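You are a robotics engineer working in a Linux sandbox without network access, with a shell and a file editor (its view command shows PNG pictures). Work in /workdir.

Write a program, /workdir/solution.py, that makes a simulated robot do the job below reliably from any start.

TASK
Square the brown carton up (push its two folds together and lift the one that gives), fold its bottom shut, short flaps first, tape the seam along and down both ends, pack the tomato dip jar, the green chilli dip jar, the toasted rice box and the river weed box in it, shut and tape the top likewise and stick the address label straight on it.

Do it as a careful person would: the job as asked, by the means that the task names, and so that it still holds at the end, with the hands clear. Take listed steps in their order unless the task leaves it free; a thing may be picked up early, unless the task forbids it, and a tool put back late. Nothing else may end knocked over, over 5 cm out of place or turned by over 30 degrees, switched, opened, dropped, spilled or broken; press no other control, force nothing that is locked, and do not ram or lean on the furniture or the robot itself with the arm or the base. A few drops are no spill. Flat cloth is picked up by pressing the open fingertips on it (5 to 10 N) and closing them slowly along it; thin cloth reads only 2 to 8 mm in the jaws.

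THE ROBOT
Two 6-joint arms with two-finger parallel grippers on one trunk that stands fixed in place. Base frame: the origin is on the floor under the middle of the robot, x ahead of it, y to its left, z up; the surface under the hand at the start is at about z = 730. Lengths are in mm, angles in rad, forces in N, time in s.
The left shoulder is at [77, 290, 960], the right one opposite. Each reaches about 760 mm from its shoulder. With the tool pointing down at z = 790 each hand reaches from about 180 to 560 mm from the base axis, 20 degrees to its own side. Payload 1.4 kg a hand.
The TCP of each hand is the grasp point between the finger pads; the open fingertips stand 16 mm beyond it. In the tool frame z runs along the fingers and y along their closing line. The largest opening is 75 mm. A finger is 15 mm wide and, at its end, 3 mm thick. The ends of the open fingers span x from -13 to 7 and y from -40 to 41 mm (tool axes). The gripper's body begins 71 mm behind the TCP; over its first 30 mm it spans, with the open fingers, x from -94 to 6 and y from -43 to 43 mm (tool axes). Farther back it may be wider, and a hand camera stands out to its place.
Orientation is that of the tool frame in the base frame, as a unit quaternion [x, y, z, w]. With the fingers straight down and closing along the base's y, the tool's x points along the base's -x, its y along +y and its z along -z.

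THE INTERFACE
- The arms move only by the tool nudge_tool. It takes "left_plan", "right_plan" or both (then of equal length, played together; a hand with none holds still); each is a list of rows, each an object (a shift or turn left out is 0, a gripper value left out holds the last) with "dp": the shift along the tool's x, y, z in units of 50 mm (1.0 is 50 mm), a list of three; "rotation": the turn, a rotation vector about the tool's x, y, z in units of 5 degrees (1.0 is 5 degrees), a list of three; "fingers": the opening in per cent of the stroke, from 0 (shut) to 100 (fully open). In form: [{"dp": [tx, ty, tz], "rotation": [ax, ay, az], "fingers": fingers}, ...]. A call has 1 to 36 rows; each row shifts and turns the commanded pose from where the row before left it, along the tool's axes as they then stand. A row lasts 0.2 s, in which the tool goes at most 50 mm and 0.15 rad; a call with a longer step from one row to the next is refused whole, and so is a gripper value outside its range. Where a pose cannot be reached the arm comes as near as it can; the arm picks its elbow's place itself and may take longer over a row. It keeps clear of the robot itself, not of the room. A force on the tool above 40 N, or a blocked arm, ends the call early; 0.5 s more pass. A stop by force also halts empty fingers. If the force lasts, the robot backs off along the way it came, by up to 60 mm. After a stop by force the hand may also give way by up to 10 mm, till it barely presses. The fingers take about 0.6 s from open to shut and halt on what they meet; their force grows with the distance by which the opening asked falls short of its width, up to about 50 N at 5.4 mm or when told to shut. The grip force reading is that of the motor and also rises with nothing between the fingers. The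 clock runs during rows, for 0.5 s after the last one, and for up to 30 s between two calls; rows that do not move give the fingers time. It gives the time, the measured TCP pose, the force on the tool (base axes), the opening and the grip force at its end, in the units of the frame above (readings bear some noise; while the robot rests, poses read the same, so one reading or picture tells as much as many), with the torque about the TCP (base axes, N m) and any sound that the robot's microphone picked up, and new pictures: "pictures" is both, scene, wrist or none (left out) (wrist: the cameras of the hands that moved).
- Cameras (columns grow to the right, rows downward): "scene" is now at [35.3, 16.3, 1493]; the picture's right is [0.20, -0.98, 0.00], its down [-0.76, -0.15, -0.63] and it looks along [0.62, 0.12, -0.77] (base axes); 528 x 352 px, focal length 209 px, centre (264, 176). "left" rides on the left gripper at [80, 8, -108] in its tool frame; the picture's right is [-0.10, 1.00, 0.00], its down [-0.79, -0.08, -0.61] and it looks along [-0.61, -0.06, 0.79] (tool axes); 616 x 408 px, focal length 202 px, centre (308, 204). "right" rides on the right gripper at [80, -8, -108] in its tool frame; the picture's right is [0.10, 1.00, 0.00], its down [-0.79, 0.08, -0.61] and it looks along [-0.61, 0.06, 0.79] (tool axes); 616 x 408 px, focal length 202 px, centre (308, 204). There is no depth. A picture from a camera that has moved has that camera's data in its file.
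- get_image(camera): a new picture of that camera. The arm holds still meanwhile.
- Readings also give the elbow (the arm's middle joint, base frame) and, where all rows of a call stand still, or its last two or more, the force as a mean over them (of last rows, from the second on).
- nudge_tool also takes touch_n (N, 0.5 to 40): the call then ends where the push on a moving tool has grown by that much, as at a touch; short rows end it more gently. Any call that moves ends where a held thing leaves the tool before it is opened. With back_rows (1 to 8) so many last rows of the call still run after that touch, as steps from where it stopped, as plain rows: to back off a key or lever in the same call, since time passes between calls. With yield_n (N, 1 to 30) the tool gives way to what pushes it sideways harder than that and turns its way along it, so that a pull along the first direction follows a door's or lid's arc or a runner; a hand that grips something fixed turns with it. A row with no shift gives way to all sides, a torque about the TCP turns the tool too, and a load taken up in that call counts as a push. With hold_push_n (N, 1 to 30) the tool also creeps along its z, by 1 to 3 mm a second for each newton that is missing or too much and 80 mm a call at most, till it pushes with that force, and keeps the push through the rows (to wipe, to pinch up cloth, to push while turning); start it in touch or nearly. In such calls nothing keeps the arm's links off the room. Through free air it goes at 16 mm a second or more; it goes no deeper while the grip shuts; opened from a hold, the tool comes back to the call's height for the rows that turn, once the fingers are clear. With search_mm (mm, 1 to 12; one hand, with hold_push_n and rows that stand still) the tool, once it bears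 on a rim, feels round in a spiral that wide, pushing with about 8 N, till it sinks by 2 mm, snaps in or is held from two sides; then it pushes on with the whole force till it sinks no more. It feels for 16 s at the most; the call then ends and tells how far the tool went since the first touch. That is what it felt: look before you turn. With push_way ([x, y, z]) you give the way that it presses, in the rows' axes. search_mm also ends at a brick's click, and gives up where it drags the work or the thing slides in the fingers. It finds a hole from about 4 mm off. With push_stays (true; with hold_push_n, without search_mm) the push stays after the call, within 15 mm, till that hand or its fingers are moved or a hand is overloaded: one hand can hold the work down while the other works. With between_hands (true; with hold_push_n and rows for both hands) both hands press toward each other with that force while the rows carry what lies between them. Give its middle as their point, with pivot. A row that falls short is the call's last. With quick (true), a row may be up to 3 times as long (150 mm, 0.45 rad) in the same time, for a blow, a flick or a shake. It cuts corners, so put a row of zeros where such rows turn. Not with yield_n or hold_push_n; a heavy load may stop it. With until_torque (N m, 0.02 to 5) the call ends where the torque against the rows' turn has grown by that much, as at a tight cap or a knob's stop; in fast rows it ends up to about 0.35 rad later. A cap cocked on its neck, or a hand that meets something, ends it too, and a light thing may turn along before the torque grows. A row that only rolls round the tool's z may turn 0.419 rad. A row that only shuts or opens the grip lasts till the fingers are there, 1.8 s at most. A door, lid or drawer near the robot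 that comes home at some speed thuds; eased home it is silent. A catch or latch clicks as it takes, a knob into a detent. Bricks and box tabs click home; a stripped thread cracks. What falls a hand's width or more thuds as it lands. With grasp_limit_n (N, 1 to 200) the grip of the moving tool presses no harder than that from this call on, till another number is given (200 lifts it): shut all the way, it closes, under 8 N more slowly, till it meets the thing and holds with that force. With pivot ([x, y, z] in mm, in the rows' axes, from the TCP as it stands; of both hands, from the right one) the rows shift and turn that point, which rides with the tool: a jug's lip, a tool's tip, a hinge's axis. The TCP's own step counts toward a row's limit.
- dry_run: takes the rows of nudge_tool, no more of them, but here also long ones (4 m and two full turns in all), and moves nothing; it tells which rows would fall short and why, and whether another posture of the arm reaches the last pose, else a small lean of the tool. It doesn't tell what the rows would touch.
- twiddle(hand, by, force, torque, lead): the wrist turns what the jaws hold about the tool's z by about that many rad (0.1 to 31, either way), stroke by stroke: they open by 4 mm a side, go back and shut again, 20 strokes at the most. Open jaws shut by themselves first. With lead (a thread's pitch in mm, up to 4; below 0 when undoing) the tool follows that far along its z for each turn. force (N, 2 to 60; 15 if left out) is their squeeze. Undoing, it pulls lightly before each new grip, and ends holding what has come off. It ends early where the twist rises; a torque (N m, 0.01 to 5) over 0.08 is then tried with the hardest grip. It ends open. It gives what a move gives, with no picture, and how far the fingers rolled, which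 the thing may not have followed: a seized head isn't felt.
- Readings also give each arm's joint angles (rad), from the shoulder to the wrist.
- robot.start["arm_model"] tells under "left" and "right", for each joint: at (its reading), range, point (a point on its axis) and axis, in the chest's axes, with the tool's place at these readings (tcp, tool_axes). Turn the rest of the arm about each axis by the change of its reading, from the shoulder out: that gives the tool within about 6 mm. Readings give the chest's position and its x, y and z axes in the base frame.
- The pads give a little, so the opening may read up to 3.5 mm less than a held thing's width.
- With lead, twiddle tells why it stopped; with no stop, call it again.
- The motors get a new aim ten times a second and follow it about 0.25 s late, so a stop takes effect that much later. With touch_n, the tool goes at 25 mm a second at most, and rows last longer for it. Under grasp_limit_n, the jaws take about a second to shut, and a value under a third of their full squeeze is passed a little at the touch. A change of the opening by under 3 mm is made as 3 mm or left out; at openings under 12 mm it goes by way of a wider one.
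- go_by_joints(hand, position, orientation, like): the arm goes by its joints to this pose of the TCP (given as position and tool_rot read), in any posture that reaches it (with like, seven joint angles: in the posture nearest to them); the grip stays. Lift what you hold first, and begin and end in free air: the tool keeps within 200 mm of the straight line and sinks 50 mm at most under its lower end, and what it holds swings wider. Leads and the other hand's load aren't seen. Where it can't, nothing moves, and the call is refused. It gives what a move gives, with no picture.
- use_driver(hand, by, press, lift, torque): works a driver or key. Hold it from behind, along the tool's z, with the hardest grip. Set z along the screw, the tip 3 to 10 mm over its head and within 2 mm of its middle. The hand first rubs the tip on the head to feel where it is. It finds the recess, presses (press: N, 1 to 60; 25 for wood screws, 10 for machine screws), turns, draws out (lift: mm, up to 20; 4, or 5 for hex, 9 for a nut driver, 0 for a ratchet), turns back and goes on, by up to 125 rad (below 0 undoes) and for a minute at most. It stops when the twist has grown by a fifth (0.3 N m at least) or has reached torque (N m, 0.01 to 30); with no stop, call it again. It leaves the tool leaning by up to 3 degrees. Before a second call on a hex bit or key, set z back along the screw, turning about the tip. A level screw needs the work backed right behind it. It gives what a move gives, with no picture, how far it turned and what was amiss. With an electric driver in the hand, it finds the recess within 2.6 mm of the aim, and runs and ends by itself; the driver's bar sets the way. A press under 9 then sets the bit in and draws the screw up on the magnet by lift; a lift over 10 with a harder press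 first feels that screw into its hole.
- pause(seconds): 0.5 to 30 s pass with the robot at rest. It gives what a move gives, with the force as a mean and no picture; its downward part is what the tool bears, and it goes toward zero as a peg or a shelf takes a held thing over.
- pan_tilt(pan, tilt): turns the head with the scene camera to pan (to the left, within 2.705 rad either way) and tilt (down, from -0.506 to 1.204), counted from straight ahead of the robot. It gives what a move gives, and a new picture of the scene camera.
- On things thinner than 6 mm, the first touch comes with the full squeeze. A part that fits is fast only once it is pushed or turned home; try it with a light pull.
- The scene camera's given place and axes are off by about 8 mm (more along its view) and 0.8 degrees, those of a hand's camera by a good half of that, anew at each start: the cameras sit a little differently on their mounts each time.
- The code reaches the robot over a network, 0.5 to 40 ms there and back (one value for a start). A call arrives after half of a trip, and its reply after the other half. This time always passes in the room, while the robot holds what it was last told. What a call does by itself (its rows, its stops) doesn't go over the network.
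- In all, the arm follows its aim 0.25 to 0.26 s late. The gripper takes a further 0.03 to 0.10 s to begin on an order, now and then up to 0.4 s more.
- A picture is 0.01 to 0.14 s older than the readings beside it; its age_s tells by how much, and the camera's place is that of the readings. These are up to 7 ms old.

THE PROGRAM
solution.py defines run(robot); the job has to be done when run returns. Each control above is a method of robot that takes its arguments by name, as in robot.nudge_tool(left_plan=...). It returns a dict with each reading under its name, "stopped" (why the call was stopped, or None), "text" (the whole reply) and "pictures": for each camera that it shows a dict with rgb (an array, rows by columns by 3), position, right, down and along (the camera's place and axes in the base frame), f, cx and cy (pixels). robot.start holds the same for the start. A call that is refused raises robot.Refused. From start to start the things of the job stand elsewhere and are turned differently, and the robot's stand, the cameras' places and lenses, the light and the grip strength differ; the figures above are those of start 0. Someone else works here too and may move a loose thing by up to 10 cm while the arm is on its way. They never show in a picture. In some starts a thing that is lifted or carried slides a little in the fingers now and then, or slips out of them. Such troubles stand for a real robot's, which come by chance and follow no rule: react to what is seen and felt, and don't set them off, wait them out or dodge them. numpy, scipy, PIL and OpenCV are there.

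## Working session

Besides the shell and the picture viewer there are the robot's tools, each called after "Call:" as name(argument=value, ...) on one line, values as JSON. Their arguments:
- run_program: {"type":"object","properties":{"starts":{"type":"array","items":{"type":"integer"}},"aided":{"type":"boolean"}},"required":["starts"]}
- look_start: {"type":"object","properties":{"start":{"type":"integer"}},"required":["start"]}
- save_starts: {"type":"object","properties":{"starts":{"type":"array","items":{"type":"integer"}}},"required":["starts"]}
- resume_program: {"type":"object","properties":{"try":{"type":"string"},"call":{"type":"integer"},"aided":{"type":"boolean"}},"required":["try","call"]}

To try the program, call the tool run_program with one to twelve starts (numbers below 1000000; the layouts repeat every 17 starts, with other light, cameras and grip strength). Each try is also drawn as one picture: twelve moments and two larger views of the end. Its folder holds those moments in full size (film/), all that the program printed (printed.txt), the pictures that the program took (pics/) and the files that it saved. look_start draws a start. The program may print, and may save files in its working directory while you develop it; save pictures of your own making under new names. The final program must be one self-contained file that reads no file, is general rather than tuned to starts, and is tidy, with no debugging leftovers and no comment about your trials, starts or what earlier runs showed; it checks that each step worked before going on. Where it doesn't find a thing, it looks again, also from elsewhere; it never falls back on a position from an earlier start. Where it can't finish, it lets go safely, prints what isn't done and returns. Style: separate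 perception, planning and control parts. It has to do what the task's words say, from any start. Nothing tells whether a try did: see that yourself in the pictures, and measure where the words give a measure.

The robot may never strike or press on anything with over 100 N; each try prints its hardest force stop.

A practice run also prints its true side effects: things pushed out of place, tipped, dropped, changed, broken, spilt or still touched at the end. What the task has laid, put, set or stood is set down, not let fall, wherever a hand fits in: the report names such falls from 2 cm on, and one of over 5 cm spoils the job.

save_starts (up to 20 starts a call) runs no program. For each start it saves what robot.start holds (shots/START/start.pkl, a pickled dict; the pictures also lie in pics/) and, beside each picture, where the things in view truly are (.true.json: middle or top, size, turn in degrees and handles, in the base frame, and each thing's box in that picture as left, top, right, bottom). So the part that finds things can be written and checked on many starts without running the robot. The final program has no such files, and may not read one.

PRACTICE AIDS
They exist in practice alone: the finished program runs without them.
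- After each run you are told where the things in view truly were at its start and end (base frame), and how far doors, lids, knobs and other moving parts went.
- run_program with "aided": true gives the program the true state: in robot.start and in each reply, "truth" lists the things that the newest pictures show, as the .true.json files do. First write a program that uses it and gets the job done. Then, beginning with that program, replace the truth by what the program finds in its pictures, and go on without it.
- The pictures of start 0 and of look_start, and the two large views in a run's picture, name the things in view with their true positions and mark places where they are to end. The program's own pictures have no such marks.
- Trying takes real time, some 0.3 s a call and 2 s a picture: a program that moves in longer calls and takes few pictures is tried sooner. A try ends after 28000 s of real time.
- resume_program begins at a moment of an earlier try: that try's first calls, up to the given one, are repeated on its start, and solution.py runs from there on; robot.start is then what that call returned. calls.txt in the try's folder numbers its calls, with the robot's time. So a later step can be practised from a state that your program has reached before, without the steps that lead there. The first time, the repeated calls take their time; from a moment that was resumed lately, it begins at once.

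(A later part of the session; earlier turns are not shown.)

Call:
resume_program(try="093_start5", call=380, aided=true)

```text
start 5: the program ran to its end; ended at 434 s after 50 calls; force stops 0; side effects: carton back bottom is still touched; carton front bottom is still touched; ct gun is still touched; picture: runs/096_start5/film.png
truly, at the start (base frame, mm): brown carton middle [442.0, -131.0, 732.0], turned -83.0 degrees; tomato dip jar middle [474.0, 133.0, 763.0], turned -75.0 degrees; brown carton inside top [400.0, -136.0, 808.0], turned -83.0 degrees; green chilli dip jar middle [381.0, 132.0, 763.0], turned -157.0 degrees; toasted rice box middle [627.0, 25.0, 750.0], turned 73.0 degrees; river weed box middle [582.0, 121.0, 747.0], turned -123.0 degrees; address label middle [736.0, 132.0, 805.0], turned -97.0 degrees; brown carton left bottom flap middle [356.0, -112.0, 738.0], turned to 0.0 degrees (shut 90.0, open 0.0); brown carton front bottom flap middle [356.0, -142.0, 732.0], turned to 0.0 degrees (shut 90.0, open 0.0); brown carton left wall middle [438.0, -101.0, 738.0], turned to 2.0 degrees (shut 90.0, open 0.0); brown carton back bottom flap middle [376.0, -291.0, 741.0], turned to 0.0 degrees (shut 90.0, open 0.0); black die middle [516.0, 440.0, 742.0], turned -90.0 degrees; brass die middle [516.0, 360.0, 742.0], turned -90.0 degrees; brown carton back wall middle [461.0, -280.0, 741.0], turned to 178.0 degrees (shut 90.0, open 0.0); brown carton left top flap middle [520.0, -91.0, 738.0], turned to 0.0 degrees (shut 90.0, open 0.0); brown carton front top flap middle [528.0, -120.0, 732.0], turned to 0.0 degrees (shut 90.0, open 0.0)
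truly, at the end (base frame, mm): brown carton middle [447.0, -203.0, 854.0], turned -52.0 degrees; tomato dip jar middle [464.0, 170.0, 763.0], turned -75.0 degrees; brown carton inside top [507.0, -156.0, 896.0], turned -52.0 degrees; green chilli dip jar middle [381.0, 132.0, 763.0], turned -157.0 degrees; toasted rice box middle [627.0, 25.0, 750.0], turned 73.0 degrees; river weed box middle [582.0, 121.0, 747.0], turned -123.0 degrees; address label middle [736.0, 132.0, 805.0], turned -97.0 degrees; brown carton left bottom flap middle [465.0, -102.0, 898.0], turned to 90.0 degrees (shut 90.0, open 0.0); brown carton left wall middle [442.0, -72.0, 854.0], turned to 89.9 degrees (shut 90.0, open 0.0); brown carton back bottom flap middle [538.0, -132.0, 902.0], turned to 90.2 degrees (shut 90.0, open 0.0); brown carton front bottom flap middle [477.0, -180.0, 902.0], turned to 90.3 degrees (shut 90.0, open 0.0); red tape gun middle [640.0, -322.0, 978.0], turned 123.0 degrees; brown carton back wall middle [568.0, -108.0, 854.0], turned to 90.1 degrees (shut 90.0, open 0.0); brown carton left top flap middle [442.0, -72.0, 771.0], turned to 0.0 degrees (shut 90.0, open 0.0); brown carton front top flap middle [447.0, -203.0, 768.0], turned to 1.2 degrees (shut 90.0, open 0.0); carton leaflet middle [897.0, -211.0, 863.0], turned -89.0 degrees
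truly, parts that move: brown carton left bottom flap turns from 90 (shut) to 0 (open) degrees: 0 at the start, 0 to 90 on the way, 90 at the end; brown carton front bottom flap turns from 90 (shut) to 0 (open) degrees: 0 at the start, 0 to 90.3 on the way, 90.3 at the end; brown carton left wall turns from 90 (shut) to 0 (open) degrees: 2 at the start, 2 to 89.9 on the way, 89.9 at the end; brown carton back bottom flap turns from 90 (shut) to 0 (open) degrees: 0 at the start, 0 to 90.2 on the way, 90.2 at the end; brown carton back wall turns from 90 (shut) to 0 (open) degrees: 178 at the start, 90.1 to 178 on the way, 90.1 at the end; brown carton left top flap turns from 90 (shut) to 0 (open) degrees: 0 at the start, 0 to 0 on the way, 0 at the end; brown carton front top flap turns from 90 (shut) to 0 (open) degrees: 0 at the start, 0 to 1.2 on the way, 1.2 at the end
left hand would fall short: row 4, 5, 6, 7, 8, 9, 10, 11, 12, 13, 14, 15, 16, 17, 18, 19, 20, 21, 22, 23, 24, 25, 26, 27, 28, 29, 30, 31 (row 4: the arm would meet the other arm; short by 197.0 mm and 0.471 rad; another posture of the arm reaches the last pose)
calls 380
```

```bash
cd /workdir && wc -l src/*.py && cat src/37_taping.py src/63_taping.py
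```

```text
   576 src/10_geometry.py
   323 src/20_perception.py
   135 src/25_finding.py
   199 src/30_planning.py
   334 src/35_plans.py
    92 src/36_closing.py
   103 src/37_taping.py
   248 src/40_control.py
    99 src/45_eyes.py
   141 src/50_hands.py
   231 src/60_job.py
   118 src/62_closing.py
    63 src/63_taping.py
  2662 total


class Stroke:
    """The way of the gun's roller over a shut end: up the right wall, along the seam and down the left wall.

    A step is: along the seam, height over it, the gun's tilt, the way of pressing (90 is down), and the force.
    The roller goes round the corners unloaded, since the soft arm would let it snap over them."""
    FORCE = 5.5

    def __init__(self, end, hold, tilt):
        self.end, self.hold, force = end, hold, self.FORCE
        self.first = ((-145, -60, -8, 0, 0), (-120.5, -60, -8, 0, 0), (-120.5, -60, -8, 0, force), (-120.5, -36, -8, 0, force),
                      (-120.5, -13, -8, 0, force), (-120.5, -13, -8, 0, 0), (-123, 24, -8, 0, 0), (-97, 24, -8, 90, 0),
                      (-97, 12, -8, 90, 0), (-97, 12, -8, 90, force), (-60, 12, -4, 90, force), (-20, 12, 0, 90, force))
        self.middle = ((20, 12, 18, 90, force), (58, 12, 37, 90, force), (95, 12, 56, 90, force), (95, 13, 57, 90, 0),
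                       (124, 15, (57 + tilt) / 2, 90, 0), (124, -14, tilt, 180, 0))
        low = np.maximum(tilt - 8, 57)
        self.last = ((120.5, -14, tilt, 180, 0), (120.5, -14, tilt, 180, force), (120.5, -38, (tilt + low) / 2, 180, force),
                     (120.5, -62, low, 180, force), (121, -62, low, 180, 0))
        self.cut = ((122, -62, 47, 180, 0), (123, -62, 36, 180, 0), (125, -62, 26, 180, 0), (160, -50, 35, 180, 0))

    def poses(self, carton, steps):
        """The tool's poses at some steps."""
        seam, turns = carton.seam(self.end), [ry(step[2]) @ axes(Y, -Z) for step in steps]
        return [seam * Pose(vec(step[0], 0, step[1]) - R @ Gun.ROLLER, R) * self.hold.pose for step, R in zip(steps, turns)]


class TapingPlanner(ClosingPlanner):
    """Plans the work with the tape gun, which the right hand holds from behind."""
    HOLDING, LIGHT = 9.5, 2.0

    @staticmethod
    def gun_grips(along, yaw, pitch):
        return Pose(np.stack(np.broadcast_arrays(along, -16.0, 27.0), -1), down(yaw, pitch))

    def gun_demand(self, poses):
        """The right hand takes up or lays down the gun."""
        space = self.space(self.right, 55, touch=[World.TOP], skip=["tape gun"], other=None)
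        space.held = None
        return Demand(space, [poses.backed(70), poses, poses.moved(30 * Z)], 10, 0.15)

    def stroke(self, end):
        """The stroke that is within reach with a hold near the gun's weight, and its handle low under the left arm."""
        along, pitch, tilt = grid((-62, -76, -90), range(-8, -33, -6), (58, 66, 74, 82))
        strokes = Stroke(end, Hold(self.right, self.gun_grips(along, 180, pitch), 55, 70), tilt)
        poses = strokes.poses(self.world["carton"], strokes.first[::6] + strokes.middle[::2] + strokes.last[::3] + strokes.cut[::2])
        demand = Demand(self.space(self.right, 22, skip=["tape gun"], other=None), poses, 20, 0.25)
        row = choose("lead the tape gun", [demand], -along / 200 - pitch / 400 - tilt / 100)
        return Stroke(end, Hold(self.right, strokes.hold.pose[row], 55, 70), tilt[row])

    def takes_gun(self, hold):
        return bool(ranked([self.gun_demand(Pose.stack([self.world["tape gun"].pose * hold.pose]))], 0))

    def gun_turn(self, goals, costs=0, demands=()):
        """A hold from ahead on the gun, and the one of some poses to which it is carried."""
        gun, options = self.world["tape gun"], []
        along, pitch = grid((-48, -60), (0, 15, 30, 45))
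        grips, cost = self.gun_grips(along, 0, pitch), np.abs(pitch - 25) / 200 - along / 200
        for row, merit in ranked([self.gun_demand(gun.pose * grips)], cost, len(cost)):
            options += [(score + merit, Hold(self.right, grips[row], 55, 70), goals[i])
                        for i, score in ranked([self.gun_demand(goals * grips[row]), *demands], costs)]
        return best_of(options, "turn the tape gun")

    def gun_turn_for(self, hold):
        """How to turn the gun so that it can be taken with a hold from behind."""
        gun = self.world["tape gun"]
        dx, dy, yaw = grid(range(-90, 241, 30), range(-120, 91, 30), range(20, 91, 10))
        goals = Pose(gun.pose(Gun.BALANCE) + np.column_stack([dx, dy, 0 * dx]), rz(yaw)) * Pose(-Gun.BALANCE)
        gap = gun.gap([*self.world.solids("table", gun.name), self.work_room(self.place_of(self.world["carton"]))[0]], goals)
        inset = self.world.table.inset(goals[:, None](vec(Gun.ROLL, Gun.ROLLER, (-30, -3, 0)))).min(1)
        cost = np.hypot(dx, dy) / 600 + yaw / 400 + np.maximum(0, 40 - gap) / 100 + np.maximum(0, 50 - inset) / 100
        return self.gun_turn(goals, np.where((gap > 8) & (inset > 15), cost, np.inf), [self.gun_demand(goals * hold.pose)])

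    @staticmethod
    def place_of(carton):
        return on_table(*carton.pose.p[:2], heading(carton.pose.R[:, 0]))

    def steadying(self, stroke):
        """A left fingertip on the shut end, which holds the carton against the roller on its left wall.

        The robot keeps its arms apart by their commands, which lead the pressing hands by far."""
        carton, left, right = self.world["carton"], self.left, self.right
        seam, poses = carton.seam(stroke.end), stroke.poses(carton, stroke.last[::3])
        turns = aims(left, seam.p, range(20, 71, 10), range(-60, 61, 15))
        along, aside, row = grid((0, 25, 50), (-10, -30, -50), range(len(turns)))
        R = turns[row.astype(int)]
        touch = Touch(np.column_stack([along, aside, 0 * along]), R, foremost(R, -Z))
        demands = [Demand(self.space(left, 0, touch=[carton], other=joined(right.balls(poses, 22))),
                          [touch.pose(seam, 25 * Z), touch.pose(seam)], 15, 0.2)]
        for press in (0 * X, -Stroke.FORCE * seam.R[:, 0]):
            other = body_balls(right.model, right.model.inverse(right.model.leading(
                Pose.stack(poses), press, stroke.hold.pose.local(Gun.ROLLER)))[0], 22)
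            leading = left.model.leading(touch.pose(seam), self.holding(press, self.LIGHT), touch.tip)
            demands.append(Demand(Space(left.model, 0, [], other=joined(other)), [leading], 55, 0.05))
        lead = leading.gap(touch.pose(seam))[0]
        row = choose("steady the carton", demands,
                     -aside / 200 + lead / 400 + np.maximum(0, lead - 105) / 40 + slipperiness(R, -Z))
        return Touch(touch.point[row], R[row], touch.tip[row])

    def holding(self, press, least=HOLDING):
        """The left hand's force on the carton while the roller presses on it. The table bears the rest."""
        sideways = press * (1, 1, 0)
        return -np.interp(norm(sideways), (0, Stroke.FORCE), (least, self.HOLDING)) * Z - 0.72 * sideways

    # ---------------------------------------------------------------- taping

    def take_gun(self, plan):
        """Pick the gun up. The plan gives a hold and anything else, and that is returned."""
        def approach(gun):
            hold, _ = chosen = plan()
            return chosen, lambda gun: {hold.arm: Go(hold.hover(gun.pose), hold.opening)}

        gun, (hold, rest) = self.approach("tape gun", approach)
        self.gun_home = self.gun_home or gun.pose
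        self.pick(gun, hold)
        return rest

    def lay_gun(self, goal):
        self.locate(self.set_down(self.right, goal), self.right)

    def tape(self, end):
        """Shut the long flaps and tape them: up the right wall, along the seam and down the left wall."""
        plan, left, right = self.plan, self.left, self.right
        hold = plan.taping_hold(end)
        if not plan.takes_gun(hold):
            self.lay_gun(self.take_gun(lambda: plan.gun_turn_for(hold)))
        rest = self.take_gun(lambda: (hold, self.world["tape gun"].pose))
        self.go(right, plan.stroke(end, [(-190, 0, -8)], right.holds[1].pose)[0])
        touch = self.shut_flaps(end)
        self.go(right, plan.stroke(end, plan.FIRST_END, right.holds[1].pose)[0])
        self.rig.settle(right)
        self.eyes.check_grip(right)
        self.stroke(end, touch)
        self.lay_gun(rest)

    def stroke(self, end, touch):
        plan, left, right = self.plan, self.left, self.right
        self.roll(end, plan.FIRST_END, touch)
        self.lift_off(left, touch)
        self.park(left)
        self.roll(end, plan.MIDDLE)
        touch = plan.steadying(end)
        seam = plan.seam(self.carton, end)
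        self.go(left, touch.pose(seam, 25 * Z), 0)
        self.rig.settle(left, within=2)
        self.move(left, touch.pose(seam), speed=50)
        self.bear({left: Go(push=plan.holding(0 * Z), at=touch.tip)})
        self.roll(end, plan.LAST_END + plan.CUT, touch)
        self.lift_off(left, touch)
        self.park(left)

    def roll(self, end, way, touch=None):
        """Lead the gun's roller along a way. The left hand, if it has a touch on the carton, bears the roller's push."""
        arm, seam, drag = self.right, self.plan.seam(self.carton, end), 0.3
        grip = arm.holds[1].pose
        roller = grip.inverse()(Gun.ROLLER)
        for pose, (*_, angle, force) in zip(self.plan.stroke(end, way, grip), way):
            inward, ahead = vec((cos(angle), 0, -sin(angle)), (sin(angle), 0, cos(angle))) @ seam.R.T
            legs = {arm: Go(pose, push=force * inward + drag * (force > 0) * ahead, at=roller)}
            if touch:
                legs[self.left] = Go(push=self.plan.holding(force * inward), at=touch.tip)
            self.bear(legs, speed=45)
            lag = arm.goal(roller) - arm.pose(roller)
            drag = np.clip(drag + 0.6 * (lag @ ahead) / arm.lead_of(ahead, roller), 0, 2)
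            if norm(lag) > 28:
                raise Trouble("the roller left its way")
```

```bash
cd /workdir && cat src/40_control.py src/50_hands.py
```

```text
# ======================================================================
# Control
# ======================================================================

class Arm:
    """One arm's state: what it was told, and where it truly is."""

    def __init__(self, name, start):
        self.name = name
        chain = Chain(name, start["arm_model"][name])
        reading = self.reading(start)
        self.model = ArmModel(chain, reading.inverse() * View(name, start["pictures"][name]).given)
        self.read(start)
        self.fingers = 100 * min(1, self.width / 75)
        self.load, self.held, self.holds = (0.0, np.zeros(3)), None, None
        self.forget_command()

    def reading(self, reply):
        rotation = Rotation.from_quat(reply[self.name + "_tool_rot"]).as_matrix()
        return Pose(reply[self.name + "_position"], rotation)

    def read(self, reply):
        chain = self.model.chain
        q = np.array(reply[self.name + "_joint angles"])[chain.JOINTS]
        self.read_pose = self.reading(reply)
        self.q_read = q + np.clip(chain.inverse(self.read_pose)[0] - q, -0.001, 0.001)
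        self.force = np.array(reply[self.name + "_ft_force"], float)
        self.width = reply[self.name + "_grip_width"]

    def forget_command(self):
        """Take the arm's present place for its command."""
        self.command, self.q_command = self.read_pose, self.q_read
        self.q_goal = self.model.true_joints(self.q_read)
        self.lead, self.push = np.zeros(6), np.zeros(3)
        self.trim, self.adrift, self.told_fingers = np.zeros(6), True, None

    def take(self, thing, hold):
        """Note that the hand holds a thing, both being where they are now."""
        hold.pose = thing.pose.inverse() * self.pose
        self.holds, self.held = (thing, hold), thing.balls(self.pose)
        self.load = (thing.WEIGHT, hold.pose.local(thing.BALANCE))

    def carrying(self, q):
        """How far the joints must lead to bear what the hand holds."""
        weight, at = self.load
        return self.model.torques(q, weight * Z, at) * self.model.GIVE if weight else 0

    @property
    def q_flexed(self):
        """The read joints, with the links' flex under the present load."""
        model = self.model
        load = (self.q_command - self.q_read) * model.STIFFNESS
        load -= np.clip(load, -0.04 * model.STIFFNESS ** 0.6, 0.04 * model.STIFFNESS ** 0.6)
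        return self.q_read + model.sag(self.q_read) - load * model.FLEX

    @property
    def q(self):
        return self.q_flexed + self.model.calibration[:6]

    @property
    def pose(self):
        return self.model.forward(self.q)

    @property
    def goal(self):
        return self.model.forward(self.q_goal)

    @property
    def busy(self):
        return self.holds is not None or bool(self.push.any())

    @property
    def opening(self):
        """The opening that the fingers have, or will have."""
        return max(self.width, 0.75 * self.fingers)

    def balls(self, poses=None, opening=None):
        """The balls that fill the arm at its goal, or at each of some poses."""
        q = self.q_goal if poses is None else self.model.inverse(Pose.stack(poses))[0]
        return body_balls(self.model, q, self.opening if opening is None else opening, self.held)

    def error(self, at=FINGERTIP):
        """The force that would bring a point of the tool to its goal."""
        return self.model.stiffness(self.q, at) @ (self.goal(at) - self.pose(at))

    def lead_of(self, push, at):
        """How far the command must lead the tool to exert a force."""
        return norm(np.linalg.solve(self.model.stiffness(self.q, at), push))

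    @property
    def lag(self):
        """From where the tool is to where it should be."""
        return self.goal.p - self.pose.p


class Go:
    """A waypoint: a pose or joint angles, the opening in mm, and a force to exert."""

    def __init__(self, to=None, opening=None, push=None, at=FINGERTIP):
        self.to, self.opening, self.push, self.at = to, opening, push, at


class Rig:
    """Moves the arms in true coordinates and takes calibrated pictures."""

    def __init__(self, robot):
        self.robot = robot
        self.left, self.right = Arm("left", robot.start), Arm("right", robot.start)
        self.arms = {"left": self.left, "right": self.right}
        self.calibration = Calibration({name: arm.model for name, arm in self.arms.items()})
        self.balances = {name: View(name, picture).balance() for name, picture in robot.start["pictures"].items()}
        self.heard = ""

    def call(self, control, **arguments):
        try:
            reply = getattr(self.robot, control)(**arguments)
        except self.robot.Refused as refusal:
            raise Trouble(f"the robot refused a call: {refusal}") from None
        if "left_position" in reply:
            for arm in self.arms.values():
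                arm.read(reply)
        self.heard += "".join(line for line in reply["text"].splitlines() if line.startswith("heard"))
        return reply

    def look(self, camera):
        view = View(camera, self.call("get_image", camera=camera)["pictures"][camera])
        if camera in self.arms:
            view.q, view.opening = self.arms[camera].q_flexed, self.arms[camera].width
        view.pose = self.calibration.camera(view)
        view.cast, view.table_level = self.balances[camera]
        view.blockers = np.vstack([np.column_stack(body_balls(arm.model, arm.q, arm.width, arm.held))
                                   for arm in self.arms.values()])
        return view

    def move(self, left=None, right=None, speed=150, spin=0.6, rest=0, **options):
        """Lead one or both arms through waypoints together."""
        ways = {arm: way if isinstance(way, list) else [way]
                for arm, way in ((self.left, left), (self.right, right)) if way is not None}
        steps = {arm: [(arm.q_goal, arm.lead, arm.fingers)] for arm in ways}
        for i in range(max(map(len, ways.values()))):
            legs = {arm: way[i] if i < len(way) else Go() for arm, way in ways.items()}
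            legs = {arm: leg if isinstance(leg, Go) else Go(leg) for arm, leg in legs.items()}
            count = max(self.rows_needed(arm, steps[arm][-1], leg, speed / 5, spin / 5)
                        for arm, leg in legs.items())
            for arm, leg in legs.items():
                steps[arm] += self.interpolate(arm, steps[arm][-1], leg, count)
                arm.push = arm.push if leg.push is None else leg.push
        steps = {arm: rows[1:] + rows[-1:] * rest for arm, rows in steps.items()}
        for first in range(0, len(next(iter(steps.values()))), 36):
            self.play({arm: rows[first:first + 36] for arm, rows in steps.items()}, options)

    @staticmethod
    def lead_for(arm, q, leg, lead):
        if leg.push is None:
            return lead
        return arm.model.torques(q, leg.push, leg.at) * arm.model.GIVE

    @staticmethod
    def joints_along(arm, q, leg, parts):
        if leg.to is None:
            return np.tile(q, (len(parts), 1))
        if isinstance(leg.to, np.ndarray):
            return q + (leg.to - q) * parts[:, None]
        joints, margin = arm.model.inverse(arm.model.forward(q).towards(leg.to, parts))
        if margin[parts > 0].min() < -0.08:
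            raise Trouble(f"the {arm.name} hand cannot reach a place")
        return joints

    def rows_needed(self, arm, before, leg, shift, angle):
        q, lead, _ = before
        parts = np.linspace(0, 1, 9)
        joints = self.joints_along(arm, q, leg, parts)
        joints = joints + lead + (self.lead_for(arm, joints, leg, lead) - lead) * parts[:, None]
        poses = arm.model.forward(joints)
        length, turned = 8 * np.max(poses[:-1].gap(poses[1:]), 1)
        swing = 8 * np.abs(np.diff(joints, axis=0)).max()
        return max(1, int(np.ceil(max(length / shift, turned / angle, swing / 0.25) - 1e-6)))

    def interpolate(self, arm, before, leg, count):
        q, lead, fingers = before
        if leg.opening is not None:
            fingers = float(np.clip(leg.opening / 0.75, 0, 100))
        parts = np.arange(1, count + 1) / count
        joints = self.joints_along(arm, q, leg, parts)
        leads = lead + (self.lead_for(arm, joints, leg, lead) - lead) * parts[:, None]
        return [(q, lead, fingers) for q, lead in zip(joints, leads)]

    def play(self, steps, options):
        plans, ends = {}, {}
        for arm, rows in steps.items():
            plan, command, fingers, chain = [], arm.command, arm.told_fingers, arm.model.chain
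            for q, lead, opening in rows:
                q_command = np.clip(arm.model.read_joints(q) + lead + arm.carrying(q) + arm.trim,
                                    chain.low + 0.003, chain.high - 0.003)
                pose = chain.forward(q_command)
                length, angle = command.gap(pose)
                pose = command.towards(pose, min(1, 49 / (length + 1e-6), 0.148 / (angle + 1e-6)))
                step = command.inverse() * pose
                plan.append({"dp": (step.p / 50).tolist(),
                             "rotation": (np.degrees(log_rot(step.R)) / 5).tolist()})
                if opening != fingers:
                    plan[-1]["fingers"] = fingers = opening
                command = pose
            plans[arm.name + "_plan"], ends[arm] = plan, (command, q_command, *rows[-1])
        reply = self.call("nudge_tool", **plans, **options)
        stopped = reply["stopped"] or ("out of reach" if "out of reach" in reply["text"] else None)
        for arm, end in ends.items():
            arm.command, arm.q_command, arm.q_goal, arm.lead, arm.fingers = end
            arm.told_fingers = arm.fingers
            if stopped:
                arm.forget_command()
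        if stopped:
            raise Trouble(f"a move ended early: {stopped}")

    def anchor(self, arm):
        """In free air, give the command as an absolute pose: stops and limits make it drift."""
        arm.trim, arm.adrift = np.zeros(6), False
        arm.q_command = arm.model.read_joints(arm.q_goal) + arm.carrying(arm.q_goal)
        arm.command = arm.model.chain.forward(arm.q_command)
        self.call("go_by_joints", hand=arm.name, position=arm.command.p.tolist(),
                  orientation=Rotation.from_matrix(arm.command.R).as_quat().tolist(),
                  like=np.insert(arm.q_command, 2, 0).tolist())

    def settle(self, *arms, within=1.0, tries=3):
        """In free air, make up for friction and load till the tools are at their goals."""
        for _ in range(tries):
            late = [arm for arm in arms if np.linalg.norm(arm.lag) > within]
            if not late:
                return
            for arm in late:
                arm.trim = np.clip(arm.trim + 0.9 * (arm.q_goal - arm.q), -0.2, 0.2)
            self.move(**{arm.name: Go() for arm in late})

    def bear(self, speed=120, **legs):
        """Move tools that rest on something and change their forces, in steps that the robot allows."""
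        arms = {self.arms[name]: leg for name, leg in legs.items()}
        before = {arm: (arm.goal, arm.push) for arm in arms}
        steps = max(arm.lead_of(leg.push - arm.push, leg.at) / (26 if arm.lead_of(leg.push, leg.at) < 70 else 13)
                    for arm, leg in arms.items())
        for part in np.linspace(0, 1, 2 + int(steps))[1:]:
            self.move(speed=speed, **{arm.name: Go(arms[arm].to and pose.towards(arms[arm].to, part), arms[arm].opening,
                                                   push + (arms[arm].push - push) * part, arms[arm].at)
                                      for arm, (pose, push) in before.items()})

    def grip(self, arm, opening, **options):
        self.move(**{arm.name: Go(opening=opening)}, rest=1, **options)


class Hands:
    """The moves that all steps are made of."""

    def __init__(self, rig):
        self.rig, self.left, self.right = rig, rig.left, rig.right
        self.world = World()
        self.eyes, self.plan = Eyes(rig, self.world), TapingPlanner(self.world, rig.left, rig.right)

    def move(self, arm, way, **options):
        self.rig.move(**{arm.name: way}, **options)

    def move_all(self, ways, **options):
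        self.rig.move(**{arm.name: way for arm, way in ways.items()}, **options)

    def bear(self, legs, **options):
        self.rig.bear(**{arm.name: leg for arm, leg in legs.items()}, **options)

    def go(self, arm, to, opening=None, **room):
        """Take a hand through free air to a pose or a posture."""
        q = to if isinstance(to, np.ndarray) else arm.model.inverse(to)[0]
        widest = arm.opening if opening is None else max(opening, arm.opening)
        if np.abs(q - arm.q_goal).max() < 0.01 and opening is None:
            return
        space = self.plan.space(arm, widest, **room)
        if arm.held is None:
            space.held = np.vstack([hand_balls(part * widest)[:FINGER_BALLS] for part in (0, 0.5)])
        way = space.route(arm.q_goal, q)
        self.move(arm, [Go(posture, opening) for posture in way], speed=230, spin=0.7)
        if arm.adrift or np.abs(arm.q_goal - arm.q + arm.trim).max() > 0.02 or arm.trim.any():
            self.rig.anchor(arm)

    def park(self, *arms):
        for arm in arms:
            self.go(arm, Planner.PARKS[arm.name])

    def locate(self, thing, *arms, **options):
        """A thing as it is now. If it is not seen, the hands make way and then look for it themselves."""
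        seen = self.eyes.find(thing, *arms, **options)
        idle = [arm for arm in (self.right, self.left) if not arm.busy]
        if not seen and idle:
            self.park(*idle)
            seen = self.eyes.find(thing, **options)
        for arm in idle * (not seen):
            for q in self.plan.lookouts(arm, thing.pose.p, 2, (220, 380), 30):
                self.go(arm, q)
                seen = seen or self.eyes.find(thing, arm, **options)
            self.park(arm)
            if seen:
                break
        if not seen:
            raise Trouble(f"the {thing.name} was not found")
        return seen

    def approach(self, name, plan, **options):
        """Bring hands to their places before a thing, anew if it is then seen elsewhere.

        The plan takes the thing and gives what was chosen, and a function that gives for
        the thing a waypoint for each hand. Returns the thing and what was chosen."""
        for _ in range(4):
            thing = self.world[name]
            chosen, hover = plan(thing)
            legs = hover(thing)
            self.park(*[arm for arm in (self.left, self.right) if arm not in legs and not arm.busy])
            for arm, leg in legs.items():
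                self.go(arm, leg.to, leg.opening)
            goals = [arm.q_goal for arm in legs]
            seen = self.locate(thing, *legs, **options)
            length, angle = thing.pose.gap(seen.pose)
            if length < 14 and angle < 0.14 and all(arm.q_goal is q for arm, q in zip(legs, goals)):
                self.move_all(hover(seen), speed=80)
                self.rig.settle(*legs)
                return seen, chosen
        raise Trouble(f"the {name} does not stay in its place")

    def drag(self, start, goal, touches, force):
        """Press fingertips on a thing that they hover over, and lead its frame from a start to a goal."""
        def legs(frame, height, pushes):
            return {arm.name: Go(touch.pose(frame, height * Z), push=pushes[arm], at=touch.tip) for arm, touch in touches.items()}
        weight = {arm: -force * Z for arm in touches}
        self.rig.move(**legs(start, 0, {arm: 0 * Z for arm in touches}), speed=50)
        self.rig.bear(**legs(start, 0, weight))
        count = 1 + int(max(norm(goal(touch.point) - start(touch.point)) for touch in touches.values()) / 30)
        frames = [slide(start, goal, part) for part in np.linspace(0, 1, count + 1)]
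        friction = dict.fromkeys(touches, 0.4 * force)
        for before, after in zip(frames, frames[1:]):
            ways = {arm: unit(after(touch.point) - before(touch.point) + 1e-6 * X) for arm, touch in touches.items()}
            self.rig.move(**legs(after, 0, {arm: weight[arm] + friction[arm] * ways[arm] for arm in touches}), speed=80)
            for arm, touch in touches.items():
                friction[arm] = np.clip(friction[arm] + 0.7 * arm.error(touch.tip) @ ways[arm], 0, force)
        self.rig.bear(**{arm.name: Go(arm.pose, push=0 * Z, at=touch.tip) for arm, touch in touches.items()})
        self.move_all({arm: arm.goal.moved(30 * Z) for arm in touches})

    def grasp(self, thing, hold):
        """Close in on a thing that the hand hovers before, and grip it."""
        arm, pose = hold.arm, thing.pose * hold.pose
        self.move(arm, pose.backed(20), speed=110)
        self.rig.settle(arm, within=1.5, tries=1)
        self.move(arm, pose, speed=60)
        self.rig.grip(arm, 0, grasp_limit_n=thing.SQUEEZE)

    def pick(self, thing, hold):
        arm = hold.arm
        self.grasp(thing, hold)
        if abs(arm.width - thing.GIRTH) > 8:
            self.release(hold)
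            raise Trouble(f"the grip missed the {thing.name}")
        arm.take(thing, Hold(arm, hold.pose, min(hold.opening, 64), hold.way_in))
        del self.world.things[thing.name]
        self.move(arm, arm.pose.moved(30 * Z), speed=80)

    def set_down(self, arm, goal, height=30):
        """Carry what a hand holds to a pose and let it go there."""
        thing, hold = arm.holds
        pose = goal * hold.settled(0.5)
        self.go(arm, pose.moved(height * Z))
        self.rig.settle(arm, within=1.5)
        self.move(arm, pose.moved(-3 * Z), speed=50)
        arm.load, arm.trim = (0.0, np.zeros(3)), np.zeros(6)
        self.move(arm, pose)
        self.release(hold)
        return self.world.put(thing.at(goal))

    def lift_off(self, arm, touch):
        """Ease a pressing fingertip and raise it."""
        self.bear({arm: Go(arm.pose, push=0 * Z, at=touch.tip)})
        self.move(arm, arm.goal.moved(30 * Z))

    def release(self, hold):
        arm = hold.arm
        self.rig.grip(arm, hold.opening)
        arm.holds, arm.held, arm.trim = None, None, np.zeros(6)
        self.move(arm, arm.goal.backed(hold.way_in), speed=110)

    def grip_card(self, hold):
        self.rig.grip(hold.arm, 0, grasp_limit_n=Carton.SQUEEZE)
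        if not 1.0 < hold.arm.width < 6:
            self.release(hold)
            raise Trouble("the grip missed the flap")
        hold.arm.holds = (self.world["carton"], hold)
```

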